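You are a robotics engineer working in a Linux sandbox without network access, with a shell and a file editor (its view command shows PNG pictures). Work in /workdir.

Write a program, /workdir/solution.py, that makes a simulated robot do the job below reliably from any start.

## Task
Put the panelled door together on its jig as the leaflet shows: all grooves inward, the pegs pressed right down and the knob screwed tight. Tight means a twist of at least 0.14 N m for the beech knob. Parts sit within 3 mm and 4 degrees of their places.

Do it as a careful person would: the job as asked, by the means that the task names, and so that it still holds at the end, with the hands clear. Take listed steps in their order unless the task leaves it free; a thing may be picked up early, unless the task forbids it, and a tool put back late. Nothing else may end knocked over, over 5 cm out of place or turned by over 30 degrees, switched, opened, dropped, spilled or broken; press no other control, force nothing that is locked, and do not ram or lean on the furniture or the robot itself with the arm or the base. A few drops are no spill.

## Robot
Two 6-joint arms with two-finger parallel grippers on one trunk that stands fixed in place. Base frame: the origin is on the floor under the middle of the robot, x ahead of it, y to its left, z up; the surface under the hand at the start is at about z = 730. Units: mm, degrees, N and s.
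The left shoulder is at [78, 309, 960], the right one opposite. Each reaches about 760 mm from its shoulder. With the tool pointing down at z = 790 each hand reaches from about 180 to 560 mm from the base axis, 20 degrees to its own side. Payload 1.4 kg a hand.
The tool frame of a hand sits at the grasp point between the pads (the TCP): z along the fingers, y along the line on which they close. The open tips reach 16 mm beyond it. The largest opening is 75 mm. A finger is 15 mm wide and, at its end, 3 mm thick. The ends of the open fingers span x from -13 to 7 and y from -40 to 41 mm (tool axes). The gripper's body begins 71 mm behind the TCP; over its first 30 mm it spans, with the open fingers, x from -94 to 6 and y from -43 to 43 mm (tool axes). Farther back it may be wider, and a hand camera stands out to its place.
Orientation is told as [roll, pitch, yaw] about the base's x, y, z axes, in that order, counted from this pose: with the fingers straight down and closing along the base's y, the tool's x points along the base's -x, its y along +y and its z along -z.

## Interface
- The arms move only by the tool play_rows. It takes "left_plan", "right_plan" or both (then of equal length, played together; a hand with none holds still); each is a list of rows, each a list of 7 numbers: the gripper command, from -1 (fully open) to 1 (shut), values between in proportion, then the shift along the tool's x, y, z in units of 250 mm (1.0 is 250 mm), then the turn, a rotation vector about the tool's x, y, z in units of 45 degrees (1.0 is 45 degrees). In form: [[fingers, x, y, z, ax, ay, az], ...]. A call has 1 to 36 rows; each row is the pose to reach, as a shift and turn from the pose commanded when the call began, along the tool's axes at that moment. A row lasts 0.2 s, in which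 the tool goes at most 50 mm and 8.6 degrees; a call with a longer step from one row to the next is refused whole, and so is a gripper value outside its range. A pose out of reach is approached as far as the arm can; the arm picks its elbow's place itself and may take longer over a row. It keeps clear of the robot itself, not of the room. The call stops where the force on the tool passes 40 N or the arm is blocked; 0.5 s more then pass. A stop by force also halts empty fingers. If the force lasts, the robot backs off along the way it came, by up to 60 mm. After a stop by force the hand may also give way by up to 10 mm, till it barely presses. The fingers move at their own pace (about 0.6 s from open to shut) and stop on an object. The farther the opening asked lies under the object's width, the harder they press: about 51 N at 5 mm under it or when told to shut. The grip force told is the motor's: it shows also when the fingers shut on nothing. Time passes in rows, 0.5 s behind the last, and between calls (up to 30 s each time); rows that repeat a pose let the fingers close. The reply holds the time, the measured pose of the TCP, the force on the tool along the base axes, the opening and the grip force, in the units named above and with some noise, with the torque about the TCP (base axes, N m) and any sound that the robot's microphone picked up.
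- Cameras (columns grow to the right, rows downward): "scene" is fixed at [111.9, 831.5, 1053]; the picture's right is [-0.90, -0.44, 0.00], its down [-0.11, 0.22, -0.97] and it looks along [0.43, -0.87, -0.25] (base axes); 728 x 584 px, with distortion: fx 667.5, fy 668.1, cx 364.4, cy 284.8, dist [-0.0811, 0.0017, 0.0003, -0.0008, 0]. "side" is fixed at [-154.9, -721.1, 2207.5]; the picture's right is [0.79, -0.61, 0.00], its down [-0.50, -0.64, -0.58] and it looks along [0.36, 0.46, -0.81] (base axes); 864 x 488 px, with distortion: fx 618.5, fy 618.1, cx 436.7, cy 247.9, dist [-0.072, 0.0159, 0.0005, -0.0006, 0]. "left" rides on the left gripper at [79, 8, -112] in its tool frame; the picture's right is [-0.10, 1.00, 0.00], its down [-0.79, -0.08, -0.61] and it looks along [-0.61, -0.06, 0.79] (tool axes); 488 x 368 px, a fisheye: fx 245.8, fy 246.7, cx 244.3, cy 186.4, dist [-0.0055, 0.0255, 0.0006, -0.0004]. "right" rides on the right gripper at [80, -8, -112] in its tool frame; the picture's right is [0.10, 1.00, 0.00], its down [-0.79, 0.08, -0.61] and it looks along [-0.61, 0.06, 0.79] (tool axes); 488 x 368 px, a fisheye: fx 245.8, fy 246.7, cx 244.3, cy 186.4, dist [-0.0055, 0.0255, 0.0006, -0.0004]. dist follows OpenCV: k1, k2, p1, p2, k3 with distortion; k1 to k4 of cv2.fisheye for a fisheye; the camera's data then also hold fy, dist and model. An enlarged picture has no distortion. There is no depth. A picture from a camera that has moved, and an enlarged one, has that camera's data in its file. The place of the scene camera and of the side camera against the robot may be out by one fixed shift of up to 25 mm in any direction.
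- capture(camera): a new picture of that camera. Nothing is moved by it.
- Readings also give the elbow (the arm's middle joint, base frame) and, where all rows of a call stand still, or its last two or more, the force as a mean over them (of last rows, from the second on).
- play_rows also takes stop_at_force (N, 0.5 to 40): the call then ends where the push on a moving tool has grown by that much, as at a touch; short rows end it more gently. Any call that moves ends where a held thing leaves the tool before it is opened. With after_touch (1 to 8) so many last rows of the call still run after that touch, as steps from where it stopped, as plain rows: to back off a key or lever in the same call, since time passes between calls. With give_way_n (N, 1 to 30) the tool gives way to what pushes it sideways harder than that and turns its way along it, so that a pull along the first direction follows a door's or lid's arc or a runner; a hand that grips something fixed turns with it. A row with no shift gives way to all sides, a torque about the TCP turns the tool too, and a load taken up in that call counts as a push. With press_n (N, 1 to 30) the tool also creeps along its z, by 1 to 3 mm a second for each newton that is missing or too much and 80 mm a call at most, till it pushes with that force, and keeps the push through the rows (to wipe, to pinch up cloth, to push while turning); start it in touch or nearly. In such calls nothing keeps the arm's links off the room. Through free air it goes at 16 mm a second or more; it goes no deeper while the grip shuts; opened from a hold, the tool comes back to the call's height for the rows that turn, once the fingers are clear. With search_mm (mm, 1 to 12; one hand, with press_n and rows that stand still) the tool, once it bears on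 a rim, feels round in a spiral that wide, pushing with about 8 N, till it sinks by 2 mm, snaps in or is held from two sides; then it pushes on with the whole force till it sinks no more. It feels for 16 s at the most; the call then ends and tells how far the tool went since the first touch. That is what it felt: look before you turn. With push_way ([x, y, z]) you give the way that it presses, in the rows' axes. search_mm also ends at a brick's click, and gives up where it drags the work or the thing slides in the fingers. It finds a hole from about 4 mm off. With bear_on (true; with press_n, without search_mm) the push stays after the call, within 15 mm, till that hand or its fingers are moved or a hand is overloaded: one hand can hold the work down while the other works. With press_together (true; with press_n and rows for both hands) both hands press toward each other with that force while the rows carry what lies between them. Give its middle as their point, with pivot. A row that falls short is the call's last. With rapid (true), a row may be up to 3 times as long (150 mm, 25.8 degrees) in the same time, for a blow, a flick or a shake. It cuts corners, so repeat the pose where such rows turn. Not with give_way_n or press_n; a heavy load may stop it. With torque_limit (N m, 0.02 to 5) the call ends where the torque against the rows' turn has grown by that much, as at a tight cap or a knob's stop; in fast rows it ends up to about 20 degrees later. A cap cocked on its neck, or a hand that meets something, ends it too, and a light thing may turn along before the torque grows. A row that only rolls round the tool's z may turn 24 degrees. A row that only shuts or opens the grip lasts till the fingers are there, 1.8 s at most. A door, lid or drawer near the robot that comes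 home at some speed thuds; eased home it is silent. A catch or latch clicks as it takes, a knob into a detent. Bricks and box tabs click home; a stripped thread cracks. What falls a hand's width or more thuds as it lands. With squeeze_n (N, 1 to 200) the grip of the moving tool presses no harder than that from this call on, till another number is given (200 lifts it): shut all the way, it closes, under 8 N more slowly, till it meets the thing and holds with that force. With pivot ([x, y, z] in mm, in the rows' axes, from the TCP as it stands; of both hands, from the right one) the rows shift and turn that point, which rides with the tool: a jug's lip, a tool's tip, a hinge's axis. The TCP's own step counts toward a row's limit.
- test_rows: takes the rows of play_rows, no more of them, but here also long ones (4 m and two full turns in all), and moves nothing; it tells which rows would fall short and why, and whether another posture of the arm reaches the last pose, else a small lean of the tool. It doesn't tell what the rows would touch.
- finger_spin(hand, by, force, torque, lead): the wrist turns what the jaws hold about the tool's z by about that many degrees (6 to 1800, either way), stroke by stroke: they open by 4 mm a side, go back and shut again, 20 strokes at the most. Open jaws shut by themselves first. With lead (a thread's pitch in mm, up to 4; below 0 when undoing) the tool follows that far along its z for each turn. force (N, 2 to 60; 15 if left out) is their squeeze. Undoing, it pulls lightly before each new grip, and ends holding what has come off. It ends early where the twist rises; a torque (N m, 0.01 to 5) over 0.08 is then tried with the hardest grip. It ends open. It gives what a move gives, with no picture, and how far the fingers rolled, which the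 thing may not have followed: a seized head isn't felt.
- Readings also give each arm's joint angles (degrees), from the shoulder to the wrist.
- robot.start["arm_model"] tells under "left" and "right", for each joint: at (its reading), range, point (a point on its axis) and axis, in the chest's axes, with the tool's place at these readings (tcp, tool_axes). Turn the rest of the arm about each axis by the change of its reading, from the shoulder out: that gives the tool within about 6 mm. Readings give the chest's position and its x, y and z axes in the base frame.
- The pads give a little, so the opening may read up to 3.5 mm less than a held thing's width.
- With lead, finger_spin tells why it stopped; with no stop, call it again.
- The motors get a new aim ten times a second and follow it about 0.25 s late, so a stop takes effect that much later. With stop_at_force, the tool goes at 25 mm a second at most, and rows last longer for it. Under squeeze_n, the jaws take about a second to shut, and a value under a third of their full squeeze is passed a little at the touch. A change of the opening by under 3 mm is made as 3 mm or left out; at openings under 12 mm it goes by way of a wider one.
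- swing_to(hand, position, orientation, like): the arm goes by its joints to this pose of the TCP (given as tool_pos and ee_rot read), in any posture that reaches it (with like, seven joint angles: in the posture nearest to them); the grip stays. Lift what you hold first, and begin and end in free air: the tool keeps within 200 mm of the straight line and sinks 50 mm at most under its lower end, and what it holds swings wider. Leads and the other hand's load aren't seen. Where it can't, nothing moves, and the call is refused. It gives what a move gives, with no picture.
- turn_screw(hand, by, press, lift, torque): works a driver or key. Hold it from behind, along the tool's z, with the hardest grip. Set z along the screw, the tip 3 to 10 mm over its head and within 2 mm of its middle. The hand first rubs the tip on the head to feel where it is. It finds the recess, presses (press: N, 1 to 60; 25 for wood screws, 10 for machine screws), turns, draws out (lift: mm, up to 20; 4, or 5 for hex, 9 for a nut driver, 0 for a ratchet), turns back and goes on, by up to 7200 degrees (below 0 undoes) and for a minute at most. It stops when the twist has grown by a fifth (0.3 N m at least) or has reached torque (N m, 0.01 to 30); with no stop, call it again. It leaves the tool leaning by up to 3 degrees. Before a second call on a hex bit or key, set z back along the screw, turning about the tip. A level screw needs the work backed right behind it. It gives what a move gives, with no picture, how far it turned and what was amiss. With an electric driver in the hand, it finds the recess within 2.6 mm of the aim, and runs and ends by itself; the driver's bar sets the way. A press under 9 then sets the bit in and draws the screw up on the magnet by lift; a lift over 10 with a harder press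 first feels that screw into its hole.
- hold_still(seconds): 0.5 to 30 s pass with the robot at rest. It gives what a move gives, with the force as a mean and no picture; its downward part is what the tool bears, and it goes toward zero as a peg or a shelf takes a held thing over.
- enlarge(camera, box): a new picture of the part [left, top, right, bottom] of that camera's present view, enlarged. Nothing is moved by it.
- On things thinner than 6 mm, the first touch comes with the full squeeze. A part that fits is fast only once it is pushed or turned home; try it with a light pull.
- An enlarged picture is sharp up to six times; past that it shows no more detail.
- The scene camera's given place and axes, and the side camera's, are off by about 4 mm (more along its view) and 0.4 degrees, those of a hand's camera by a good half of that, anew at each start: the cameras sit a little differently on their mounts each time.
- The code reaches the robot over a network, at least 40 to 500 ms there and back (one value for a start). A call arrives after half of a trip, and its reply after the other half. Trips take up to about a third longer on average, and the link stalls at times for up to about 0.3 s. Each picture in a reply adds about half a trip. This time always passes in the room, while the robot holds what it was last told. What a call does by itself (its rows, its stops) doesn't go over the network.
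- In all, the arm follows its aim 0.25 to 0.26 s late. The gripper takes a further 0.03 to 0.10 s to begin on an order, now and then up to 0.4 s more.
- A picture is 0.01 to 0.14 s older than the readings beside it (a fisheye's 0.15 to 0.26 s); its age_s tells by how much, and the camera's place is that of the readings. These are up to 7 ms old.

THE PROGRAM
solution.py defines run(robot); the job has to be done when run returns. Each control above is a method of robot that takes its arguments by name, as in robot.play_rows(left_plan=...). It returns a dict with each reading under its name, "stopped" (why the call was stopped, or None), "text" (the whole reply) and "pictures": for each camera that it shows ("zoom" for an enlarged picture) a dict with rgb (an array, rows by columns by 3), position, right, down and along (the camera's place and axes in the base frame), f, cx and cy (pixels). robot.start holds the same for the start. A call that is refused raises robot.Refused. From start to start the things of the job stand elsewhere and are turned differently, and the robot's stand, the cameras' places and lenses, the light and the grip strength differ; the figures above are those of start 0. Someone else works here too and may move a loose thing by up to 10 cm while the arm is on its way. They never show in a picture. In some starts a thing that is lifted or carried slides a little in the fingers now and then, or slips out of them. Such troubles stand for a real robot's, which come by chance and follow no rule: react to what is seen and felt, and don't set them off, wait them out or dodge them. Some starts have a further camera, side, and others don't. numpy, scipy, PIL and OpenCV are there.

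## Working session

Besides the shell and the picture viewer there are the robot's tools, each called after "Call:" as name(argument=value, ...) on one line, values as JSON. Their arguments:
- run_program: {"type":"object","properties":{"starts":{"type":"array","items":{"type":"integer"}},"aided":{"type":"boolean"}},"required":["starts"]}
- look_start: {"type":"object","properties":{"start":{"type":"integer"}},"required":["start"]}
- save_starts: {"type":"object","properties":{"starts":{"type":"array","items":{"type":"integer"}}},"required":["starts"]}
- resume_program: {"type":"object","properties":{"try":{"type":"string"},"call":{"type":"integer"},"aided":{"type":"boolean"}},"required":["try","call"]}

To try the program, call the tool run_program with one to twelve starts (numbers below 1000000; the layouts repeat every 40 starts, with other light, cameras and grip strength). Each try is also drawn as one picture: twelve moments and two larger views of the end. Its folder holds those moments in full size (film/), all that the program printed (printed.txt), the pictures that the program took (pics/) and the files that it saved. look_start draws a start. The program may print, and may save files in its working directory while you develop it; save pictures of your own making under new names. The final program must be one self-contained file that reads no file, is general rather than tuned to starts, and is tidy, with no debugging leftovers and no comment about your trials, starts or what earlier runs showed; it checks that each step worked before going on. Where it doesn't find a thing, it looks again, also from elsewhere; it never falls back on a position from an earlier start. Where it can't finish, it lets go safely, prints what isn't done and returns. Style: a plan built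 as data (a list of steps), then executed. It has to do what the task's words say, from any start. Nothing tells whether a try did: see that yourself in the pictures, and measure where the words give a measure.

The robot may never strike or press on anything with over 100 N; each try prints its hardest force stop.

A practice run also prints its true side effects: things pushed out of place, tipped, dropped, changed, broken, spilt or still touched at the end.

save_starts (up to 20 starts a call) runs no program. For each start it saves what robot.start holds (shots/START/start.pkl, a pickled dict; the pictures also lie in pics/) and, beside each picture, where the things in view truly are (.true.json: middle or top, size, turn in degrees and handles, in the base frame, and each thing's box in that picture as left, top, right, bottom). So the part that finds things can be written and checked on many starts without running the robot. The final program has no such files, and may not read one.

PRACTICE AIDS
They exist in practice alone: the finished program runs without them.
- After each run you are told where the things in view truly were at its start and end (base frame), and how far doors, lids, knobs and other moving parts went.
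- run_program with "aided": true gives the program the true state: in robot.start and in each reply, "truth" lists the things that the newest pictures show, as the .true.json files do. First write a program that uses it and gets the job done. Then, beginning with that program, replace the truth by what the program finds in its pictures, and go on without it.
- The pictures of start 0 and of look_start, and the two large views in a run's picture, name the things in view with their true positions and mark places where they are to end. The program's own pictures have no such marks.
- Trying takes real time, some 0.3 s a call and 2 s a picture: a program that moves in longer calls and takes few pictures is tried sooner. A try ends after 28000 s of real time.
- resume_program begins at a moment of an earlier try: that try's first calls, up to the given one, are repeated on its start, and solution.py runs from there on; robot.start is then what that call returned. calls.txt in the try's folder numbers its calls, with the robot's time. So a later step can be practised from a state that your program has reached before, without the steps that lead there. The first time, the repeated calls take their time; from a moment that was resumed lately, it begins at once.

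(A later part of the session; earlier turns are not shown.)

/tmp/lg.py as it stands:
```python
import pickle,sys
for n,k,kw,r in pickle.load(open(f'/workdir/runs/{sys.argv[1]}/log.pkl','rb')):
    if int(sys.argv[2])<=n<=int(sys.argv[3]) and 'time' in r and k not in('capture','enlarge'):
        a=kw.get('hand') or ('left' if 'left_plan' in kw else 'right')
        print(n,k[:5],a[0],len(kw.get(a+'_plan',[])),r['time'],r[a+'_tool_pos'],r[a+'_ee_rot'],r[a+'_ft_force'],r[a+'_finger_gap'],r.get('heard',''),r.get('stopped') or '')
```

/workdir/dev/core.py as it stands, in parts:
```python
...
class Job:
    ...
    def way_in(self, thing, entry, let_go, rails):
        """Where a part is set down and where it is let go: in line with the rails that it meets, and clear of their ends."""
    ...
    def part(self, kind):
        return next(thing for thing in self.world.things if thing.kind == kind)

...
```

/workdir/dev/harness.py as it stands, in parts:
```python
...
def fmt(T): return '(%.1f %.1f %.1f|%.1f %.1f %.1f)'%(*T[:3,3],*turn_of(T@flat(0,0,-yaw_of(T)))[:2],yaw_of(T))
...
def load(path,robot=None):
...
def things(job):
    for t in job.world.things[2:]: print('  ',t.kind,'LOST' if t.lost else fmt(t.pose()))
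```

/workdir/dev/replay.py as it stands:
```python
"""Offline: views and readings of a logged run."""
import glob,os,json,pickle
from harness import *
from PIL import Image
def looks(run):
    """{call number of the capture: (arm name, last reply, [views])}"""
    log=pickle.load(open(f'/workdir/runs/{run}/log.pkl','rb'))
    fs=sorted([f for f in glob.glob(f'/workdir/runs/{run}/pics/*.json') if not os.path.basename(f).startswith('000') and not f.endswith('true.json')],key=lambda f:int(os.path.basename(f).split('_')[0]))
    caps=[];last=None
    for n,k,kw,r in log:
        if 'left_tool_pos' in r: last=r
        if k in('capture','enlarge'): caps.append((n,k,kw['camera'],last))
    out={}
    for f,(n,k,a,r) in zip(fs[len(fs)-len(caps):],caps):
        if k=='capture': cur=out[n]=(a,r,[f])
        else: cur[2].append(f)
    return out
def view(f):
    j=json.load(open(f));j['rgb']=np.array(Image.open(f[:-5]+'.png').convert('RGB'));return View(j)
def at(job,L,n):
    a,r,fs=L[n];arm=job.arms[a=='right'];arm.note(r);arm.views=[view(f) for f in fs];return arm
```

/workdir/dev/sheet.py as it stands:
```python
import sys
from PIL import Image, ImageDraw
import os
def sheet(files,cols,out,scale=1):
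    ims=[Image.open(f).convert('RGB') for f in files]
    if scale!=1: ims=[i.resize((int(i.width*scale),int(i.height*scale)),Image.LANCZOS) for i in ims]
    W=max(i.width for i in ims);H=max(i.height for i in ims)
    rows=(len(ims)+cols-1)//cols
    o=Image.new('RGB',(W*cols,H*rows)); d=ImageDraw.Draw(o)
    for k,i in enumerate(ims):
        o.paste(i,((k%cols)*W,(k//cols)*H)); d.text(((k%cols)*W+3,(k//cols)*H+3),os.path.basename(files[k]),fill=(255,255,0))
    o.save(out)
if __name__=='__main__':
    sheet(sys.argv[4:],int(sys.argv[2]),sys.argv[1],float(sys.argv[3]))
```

```bash
cd /workdir; export OMP_NUM_THREADS=1; python3 /tmp/lg.py 044_start163 272 283 | cut -c1-200; cat > /tmp/t14.py <<'E'
import sys;sys.path.insert(0,'/workdir/dev')
from replay import *
job=load('/workdir/runs/044_start163/snap_339.pkl');t=job.part('long muntin');arms=job.arms
things(job)
st=job.way_in(t,-93,-30,[r for r in job.world.things if 'rail' in r.kind]);print([fmt(T) for T in st])
a=arms[0];print(a.q,a.errors,a.root.T[:3,3])
E
python3 /tmp/t14.py; grep -n "slipped" -B3 -A14 runs/044_start163/trace.txt | cut -c1-190 | head -70
```

```text
273 play_ l 27 738.1 [293.7, -83.3, 787.4] [-0.7, -6.1, -91.8] [0.3, -0.2, -1.3] 29.4  
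275 play_ l 11 741.9 [292.2, -82.6, 776.0] [-0.8, -6.1, -91.7] [0.2, -0.2, -0.8] 29.4  
277 play_ l 5 744.4 [293.2, -82.2, 782.6] [-0.8, -5.8, -91.7] [0.1, -0.5, -0.6] 29.4  
278 play_ l 11 747.4 [293.2, -81.3, 777.4] [-0.8, -6.1, -91.6] [-0.4, 0.3, -1.3] 29.4  
280 play_ l 4 749.7 [292.6, -79.7, 782.3] [-1.1, -5.3, -91.6] [-0.5, -0.4, -0.5] 29.4  
281 play_ l 11 752.7 [293.3, -81.4, 777.2] [-1.0, -6.0, -91.5] [-0.6, 1.3, -0.6] 29.4  
283 play_ l 4 755.0 [294.1, -80.9, 781.7] [-1.0, -5.7, -91.5] [1.5, -1.7, -1.4] 29.4  
   hinge stile (69.4 0.4 0.0|0.0 0.0 90.0)
   knob stile (147.1 -0.1 0.0|0.0 0.0 -90.0)
   middle rail (-11.1 26.7 0.0|0.0 0.0 -0.7)
   end rail (-11.6 140.3 0.0|0.0 0.0 -179.9)
   end rail (-11.4 -139.8 -0.0|0.0 0.0 -0.2)
   long muntin (-100.0 -53.2 5.2|0.7 1.0 -90.2)
   short muntin (-143.8 269.5 0.0|0.0 0.0 94.1)
   long panel (128.1 -285.3 0.0|0.0 0.0 90.0)
   long panel (26.8 -55.6 0.0|0.0 0.0 89.6)
   short panel (-48.1 -232.1 -0.0|0.0 0.0 90.0)
   short panel (27.1 82.7 0.0|0.0 0.0 90.5)
   knob (-128.2 -372.4 0.0|0.0 0.0 1.2)
   peg (-127.9 -205.1 2.0|0.0 0.0 0.0)
   peg (-127.9 -243.2 2.0|0.0 0.0 0.0)
   peg (-127.9 -281.2 2.0|0.0 0.0 -0.0)
   peg (-128.0 -319.1 2.0|0.0 0.0 0.0)
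['(-93.0 -55.0 0.0|0.0 0.0 90.0)', '(-30.0 -55.0 0.0|0.0 0.0 90.0)']
[ 59.44  51.18  75.23  48.3   84.48 -31.73] [[-0.28  0.93 -0.55 -2.32 -1.45  1.1 ]
 [-0.16  0.04  0.1   0.03 -0.38 -0.03]
 [ 0.    0.45  0.15 -0.1   0.04  0.  ]
 [ 0.09  0.23 -0.14 -0.06  0.17  0.09]
 [ 0.   -0.   -0.    0.    0.    0.  ]] [ 49.   303.22 960.59]
22-[39 164s] < pick True
23-[40 164s]  look r (-57.5 54.9 43.4|-0.3 0.1 0.3) corr [ 0.1 -0.3 -0.4] ks:24/0.75/0.9 er:64/1.00/1.0 L(-57.7 54.8 24.6|-0.1 0.3 -0.2) [ 0.3  1.1 -0.7] 39.7
24-[41 167s]   !! play_rows stopped in row 8 (right hand): the held thing left the tool; the commanded pose is now the measured one None
25:[42 169s] right end rail: the end rail slipped out of the fingers. Trying again.
26-[46 177s]  look r (-52.6 6.7 153.4|-0.4 0.1 89.8) corr [-1.1 -0.2 -0. ] er:0/0.00/0.0 F(-45.5 -6.2 0.0|0.0 0.0 -0.2) [ 1.   1.  -0.2] 0.0
27-[46 177s] > pick end rail right off0 tilt0
28-[49 187s]  look r (-39.9 1.7 48.9|0.2 -0.4 -0.1) corr [-0.2  0.1 -0.1] er:119/1.00/1.0 F(-41.9 0.1 0.0|0.0 0.0 -0.6) [-0.3 -0.2  0.2] 59.8
29-[54 203s] < pick True
30-[55 203s]  look r (-39.9 0.1 44.5|-0.2 0.3 -0.6) corr [ 0.3 -0.4 -0.5] er:61/0.98/1.0 L(-40.4 0.2 25.2|-0.1 0.1 -1.1) [ 0.9  0.  -1.8] 39.7
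31-[57 207s]  look r (-42.8 -138.5 30.5|-0.1 0.2 0.3) corr [-0.3  0.1  0.4] ks:36/0.78/0.2 er:64/0.98/1.0 L(-43.3 -138.4 11.3|0.1 -0.1 -0.1) [-0.7  0.6 -0.5] 39.7
32-[59 211s]  look r (-42.1 -140.2 20.9|-0.1 0.2 0.3) corr [ 0.6 -0.8  0.2] ks:36/0.81/0.4 er:70/0.97/1.0 L(-42.6 -140.1 1.8|0.1 -0.2 -0.1) [ 0.1  0.  -0.4] 39.7
33-[59 211s] > feed end rail right off0 tilt0
34-[63 219s]  look r (-35.0 -139.7 19.3|-0.1 0.0 0.5) corr [-0.5  0.3  0.3] ks:37/0.78/0.2 er:70/0.93/0.8 L(-35.6 -139.6 0.3|0.1 -0.1 0.3) [-0.3  1.5  1.2] 40.0
35-[65 223s]  look r (-25.5 -139.9 19.1|-0.1 -0.6 0.4) corr [ 0.1 -0.2  0.2] ks:39/0.85/0.2 er:63/1.00/1.0 L(-26.1 -139.9 0.3|0.0 -0.2 0.1) [-1.3  0.1 -0.6] 40.0
36-[67 228s]  look r (-10.6 -139.6 18.7|-0.2 -0.8 0.4) corr [-0.5  0.1  0.1] er:58/0.97/0.9 L(-11.4 -139.6 0.1|0.0 -0.0 0.1) [-1.7  0.1  0.6] 40.0
37-[67 228s] < feed True
38-[67 228s] > release end rail right off0 tilt0
39-[71 234s]  look r (-11.8 -139.8 46.4|-0.3 -0.4 0.5) corr [ 0.2 -0.7 -0.1] er:90/0.99/1.0 F(-11.8 -139.5 0.0|0.0 0.0 0.1) [0.9 0.2 0. ] 59.8
--
112-[203 551s] > pick long panel right off0 tilt0
113-[207 569s]  look r (43.4 -286.8 48.4|0.1 -0.4 -90.1) corr [ 0.6 -0.8  0.8] lp:94/1.00/1.0 k:17/0.06/0.0 p:21/0.62/0.7 F(41.3 -285.4 -0.0|0.0 0.0 90.0) [-0.3  0.2  0.5] 74.6
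114-[211 581s]   !! play_rows stopped in row 7 (right hand): the held thing left the tool; the commanded pose is now the measured one None
115:[212 583s] first long panel: the long panel slipped out of the fingers. Trying again.
116-[217 597s]  look r (34.5 -248.2 146.5|-10.1 0.4 90.0) corr [-0.2  0.4 -0.1] ks:42/0.67/0.7 lp:0/0.00/0.0 k:51/0.82/0.5 F(41.2 -285.4 0.0|0.0 0.0 -90.2) [ 0.7  0.  -0.3] 0.0
117-[217 597s] > pick long panel right off0 tilt0
118-[221 612s]  look r (40.5 -285.8 47.2|-0.2 -0.2 -90.0) corr [ 0.2 -0.   0.4] lp:94/1.00/1.0 k:18/0.11/0.0 p:21/0.62/0.7 F(40.3 -285.1 0.0|0.0 0.0 89.8) [-1.1  0.1  0. ] 74.9
119-[224 621s] < pick True
120-[225 621s]  look r (40.0 -285.9 45.0|0.2 0.3 -90.1) corr [-0.1  0.6 -0.2] lp:58/1.00/1.0 k:17/0.12/0.0 p:21/0.62/0.7 L(39.9 -284.5 26.6|-0.2 0.2 -90.2) [ 1.3 -0.4 -0.5] 55.4
121-[228 632s]  look r (-106.7 -55.0 27.5|-0.4 -0.1 90.0) corr [-0.1 -0.5 -0.5] ks:45/0.87/0.4 lp:64/1.00/1.0 L(-106.7 -56.5 9.1|-0.3 0.1 89.9) [ 0.5  0.4 -1.3] 55.4
122-[230 636s]  look r (-107.1 -52.7 20.7|0.0 0.1 90.5) corr [-0.4  0.7 -0.2] ks:42/0.83/0.2 lp:65/1.00/1.0 L(-107.1 -54.0 2.2|0.2 0.2 90.4) [-0.2  0.3 -1. ] 55.4
123-[230 636s] > feed long panel right off0 tilt0
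124-[234 644s]  look r (-102.6 -53.4 18.5|-0.0 0.0 90.3) corr [-0.6  0.1 -0.2] lp:65/0.98/0.9 L(-102.6 -54.5 0.0|0.1 0.2 90.2) [-0.7  1.1  0.4] 55.7
125-[236 648s]  look r (-95.9 -55.0 18.0|0.1 -0.4 90.0) corr [ 0.3 -0.4 -0.1] ks:46/0.85/0.2 lp:58/0.98/0.9 L(-95.9 -55.9 -0.2|0.1 -0.3 89.8) [-0.6  0.4  0.6] 55.7
126-[238 651s]  look r (-90.3 -55.8 17.8|-0.1 -0.4 90.3) corr [-0.3 -0.  -0.2] lp:61/0.97/0.9 L(-90.2 -56.7 -0.1|0.1 -0.4 90.1) [-0.3 -0.4  0.3] 55.7
127-[240 656s]  look r (-73.5 -54.0 17.7|0.3 -1.4 90.4) corr [-0.2 -0.  -0.2] ks:54/0.89/0.2 lp:46/1.00/1.0 L(-73.2 -54.6 0.2|0.4 -1.4 90.1) [-0.2 -0.4 -1.4] 55.7
128-[242 660s]  look r (-57.0 -54.3 17.6|0.4 -1.2 90.3) corr [-0.4 -0.2 -0. ] ks:58/0.90/0.2 lp:42/1.00/1.0 L(-56.8 -54.9 0.2|0.4 -1.3 90.1) [-1.4 -0.8 -1. ] 55.7
129-[244 665s]  look r (-39.5 -54.3 17.6|0.5 -1.4 90.2) corr [-0.4 -0.2  0.1] lp:36/1.00/1.0 L(-39.2 -55.0 0.4|0.4 -1.5 89.9) [-0.7 -0.4  0.4] 55.7
```

```bash
cd /workdir; python3 - <<'E'
import pickle
log=pickle.load(open('runs/044_start163/log.pkl','rb'))
for n,k,kw,r in log:
    if n in (38,39,41,42,43,44,45,47,209,210,211,212,213,214,215,216) and 'left_tool_pos' in r: print(n,k,list(kw)[:1],r['left_tool_pos'],r['left_ee_rot'],r['right_tool_pos'])
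print(log[40][3]['text'][:400])
print(log[42][3]['text'][:300])
E
```

```text
38 play_rows ['right_plan'] [269.1, 416.7, 1001.0] [0.0, 3.1, -1.3] [326.7, 5.5, 773.2]
39 play_rows ['right_plan'] [269.1, 416.7, 1001.1] [0.0, 3.1, -1.3] [327.4, 6.1, 797.5]
41 play_rows ['right_plan'] [269.1, 416.6, 1001.1] [0.0, 3.1, -1.3] [351.7, -115.9, 806.9]
42 play_rows ['right_plan'] [269.1, 416.6, 1001.1] [0.0, 3.1, -1.3] [351.6, -115.7, 806.9]
43 swing_to ['hand'] [269.1, 416.6, 1001.1] [0.0, 3.1, -1.3] [351.5, -115.6, 806.9]
44 play_rows ['right_plan'] [269.1, 416.6, 1001.1] [0.0, 3.1, -1.3] [350.6, -116.5, 821.3]
45 play_rows ['right_plan'] [269.1, 416.6, 1001.1] [0.0, 3.1, -1.3] [335.3, -42.1, 906.4]
47 play_rows ['right_plan'] [269.1, 416.6, 1001.1] [0.0, 3.1, -1.3] [334.9, -41.6, 906.3]
209 play_rows ['right_plan'] [268.8, 416.1, 1000.1] [0.2, 3.5, -1.6] [423.4, -328.5, 767.9]
210 play_rows ['right_plan'] [268.8, 416.1, 1000.1] [0.2, 3.5, -1.6] [423.8, -328.5, 768.8]
211 play_rows ['right_plan'] [268.8, 416.1, 1000.1] [0.2, 3.5, -1.6] [423.5, -328.4, 794.0]
212 play_rows ['right_plan'] [268.8, 416.1, 1000.1] [0.2, 3.5, -1.6] [423.2, -328.6, 793.7]
213 swing_to ['hand'] [268.8, 416.1, 1000.1] [0.2, 3.5, -1.6] [423.3, -328.6, 793.7]
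214 play_rows ['right_plan'] [268.8, 416.1, 1000.1] [0.2, 3.5, -1.6] [422.5, -328.4, 819.4]
215 play_rows ['right_plan'] [268.7, 416.1, 1000.1] [0.2, 3.5, -1.6] [419.8, -295.2, 897.4]
216 play_rows ['right_plan'] [268.7, 416.1, 1000.1] [0.2, 3.5, -1.6] [421.9, -293.8, 897.6]
time: 167.1
left_tool_pos: [269.1, 416.6, 1001.1]
left_ee_rot: [0.0, 3.1, -1.3]
left_ft_force: [0.4, 0.3, -0.6]
left_moment: [-0.01, 0.0, -0.02]
left_finger_gap: 60.5
left_gripper_force: 0.1
left_joint angles: [-23.7, 3.9, 0.0, 96.3, 82.5, 91.4, -25.0]
left_elbow: [94.9, 315.2, 1223.0]
right_tool_pos: [351.7, -115.9, 806.9]
right_ee_rot: [-1.0, 1.1, 2.3]
right_ft_force: [-0.4, 0.4, -0.2]
right_mom
time: 169.9
left_tool_pos: [269.1, 416.6, 1001.1]
left_ee_rot: [0.0, 3.1, -1.3]
left_ft_force: [0.2, -0.2, -0.1]
left_moment: [0.01, -0.02, -0.02]
left_finger_gap: 60.5
left_gripper_force: 0.1
left_joint angles: [-23.7, 3.9, 0.0, 96.3, 82.5, 91.3, -25.0]
left_elbow: [94.9, 315.2, 1223.0]
right_tool_
```

```bash
cd /workdir; sed -n '/pick knob stile/,$p' runs/044_start179/trace.txt | cut -c1-200 | head -12;  python3 /tmp/lg.py 044_start179 476 501 | cut -c1-200; python3 dev/sheet.py /tmp/s.png 2 1 runs/044_start179/look_04{86,95}.jpg runs/044_start179/look_05{01,03}.jpg
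```

```text
[474 1305s] > pick knob stile left off26 tilt-32
[477 1314s]  look l (141.3 22.8 60.1|-16.5 -27.5 -30.3) corr [-4.7 -3.6 -4.5] ks:112/0.78/0.2 lm:17/0.18/0.0 F(146.0 1.0 0.0|0.0 0.0 90.1) [ 1.  -0.6  0. ] 26.0
[483 1331s] < pick False
[483 1331s] > pick knob stile left off26 tilt-32
[486 1336s]  look l (140.6 29.2 54.0|-15.7 -27.2 -29.6) corr [-0.3 -0.3 -1.4] ks:112/0.79/0.3 F(145.8 1.6 0.0|0.0 0.0 89.9) [-0.2  0.8 -0.1] 26.0
[492 1353s] < pick False
[492 1353s] > pick knob stile left off26 tilt-32
[495 1358s]  look l (141.6 27.1 64.8|-16.4 -27.7 -30.1) corr [-0.9 -1.1 -0.7] ks:112/0.79/0.2 lm:27/0.15/0.0 F(148.0 3.1 0.0|0.0 0.0 90.2) [-1.5  1.2  0.9] 26.0
[500 1374s] < pick True
[501 1374s]  look l (143.4 30.6 65.1|-15.7 -27.6 -29.6) corr [-1.7  0.2 -2.4] ks:106/0.33/0.2 L(149.0 -0.8 31.0|1.0 0.2 91.1) [ 0.3 -0.2 -1.2] 4.6
[501 1374s]  look l (143.5 30.0 64.8|-15.7 -27.7 -29.6) corr [-1.6 -0.3 -2.7] ks:128/0.14/0.0 L(149.3 0.4 33.1|4.0 -0.5 86.2) [ 0.3 -0.2 -1.2] 4.6
[501 1374s]  look l (143.6 30.0 64.7|-15.7 -27.7 -29.6) corr [-1.5 -0.4 -2.7] ks:105/0.73/0.0 L(148.2 1.1 16.3|0.6 -5.0 90.4) [ 0.3 -0.2 -1.2] 4.6
476 play_ l 20 1314.3 [632.2, 21.1, 834.7] [0.9, -39.6, -32.7] [1.0, -0.6, 0.0] 26.0  
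478 play_ l 15 1319.2 [632.5, 29.3, 808.9] [1.3, -39.2, -32.5] [-2.8, 1.8, -1.0] 26.0  
479 play_ l 11 1322.3 [633.1, 26.6, 814.2] [1.3, -39.4, -32.4] [-1.9, 1.6, 0.0] 26.0  
480 play_ l 11 1325.4 [633.4, 26.2, 817.6] [1.2, -40.0, -32.4] [-1.7, 0.7, 0.1] 26.0  
481 play_ l 2 1327.5 [634.2, 26.3, 820.4] [1.2, -40.2, -32.4] [-2.3, 1.0, 0.1] 0.0  
482 play_ l 2 1329.1 [634.3, 25.9, 820.5] [1.5, -40.2, -32.5] [-0.8, 0.5, 0.2] 26.0  
483 play_ l 5 1331.3 [633.9, 24.6, 837.0] [1.0, -39.6, -32.3] [2.8, -1.4, 0.1] 26.0  
484 play_ l 2 1334.2 [631.6, 25.9, 832.4] [0.9, -39.0, -32.2] [1.7, -0.3, 1.5] 26.0  
485 play_ l 6 1336.4 [630.2, 26.1, 828.4] [0.9, -38.8, -32.2] [-0.2, 0.8, -0.1] 26.0  
487 play_ l 14 1341.0 [629.8, 26.8, 806.9] [1.3, -39.0, -32.6] [-1.0, 0.3, 0.5] 26.0  
488 play_ l 11 1344.1 [634.7, 26.1, 817.2] [1.3, -39.9, -33.0] [0.5, -1.2, -0.1] 26.0  
489 play_ l 11 1347.2 [629.1, 26.5, 810.2] [1.4, -38.8, -32.9] [-1.4, 1.0, -0.2] 26.0  
490 play_ l 2 1349.3 [630.6, 25.9, 816.0] [1.3, -39.2, -32.9] [0.5, -1.3, -1.3] 0.0  
491 play_ l 2 1350.8 [630.9, 25.8, 818.1] [1.3, -39.3, -32.9] [-1.5, 0.6, -0.1] 26.0  
492 play_ l 5 1352.7 [630.6, 25.4, 837.9] [1.3, -39.4, -32.9] [2.0, -1.3, 1.2] 26.0  
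493 play_ l 2 1355.5 [631.3, 25.5, 838.3] [1.3, -39.5, -32.9] [0.3, -0.4, -0.2] 26.0  
494 play_ l 6 1357.6 [631.2, 24.3, 839.3] [1.0, -39.5, -32.8] [-1.5, 1.2, 0.9] 26.0  
496 play_ l 16 1362.6 [629.6, 27.4, 807.9] [1.2, -38.6, -32.6] [-2.8, 1.4, -0.5] 26.0  
497 play_ l 11 1365.8 [638.0, 28.1, 820.6] [1.7, -40.2, -32.6] [1.3, -1.4, 0.6] 26.0  
498 play_ l 11 1369.0 [632.7, 28.7, 806.9] [1.2, -38.8, -32.5] [-0.2, 0.1, 0.0] 26.0  
499 play_ l 2 1371.4 [632.6, 28.2, 807.2] [1.0, -38.9, -32.5] [1.0, -0.7, 0.0] 4.6  
500 play_ l 7 1373.7 [633.9, 26.5, 841.3] [1.4, -39.4, -32.5] [0.3, -0.2, -1.2] 4.6  
```

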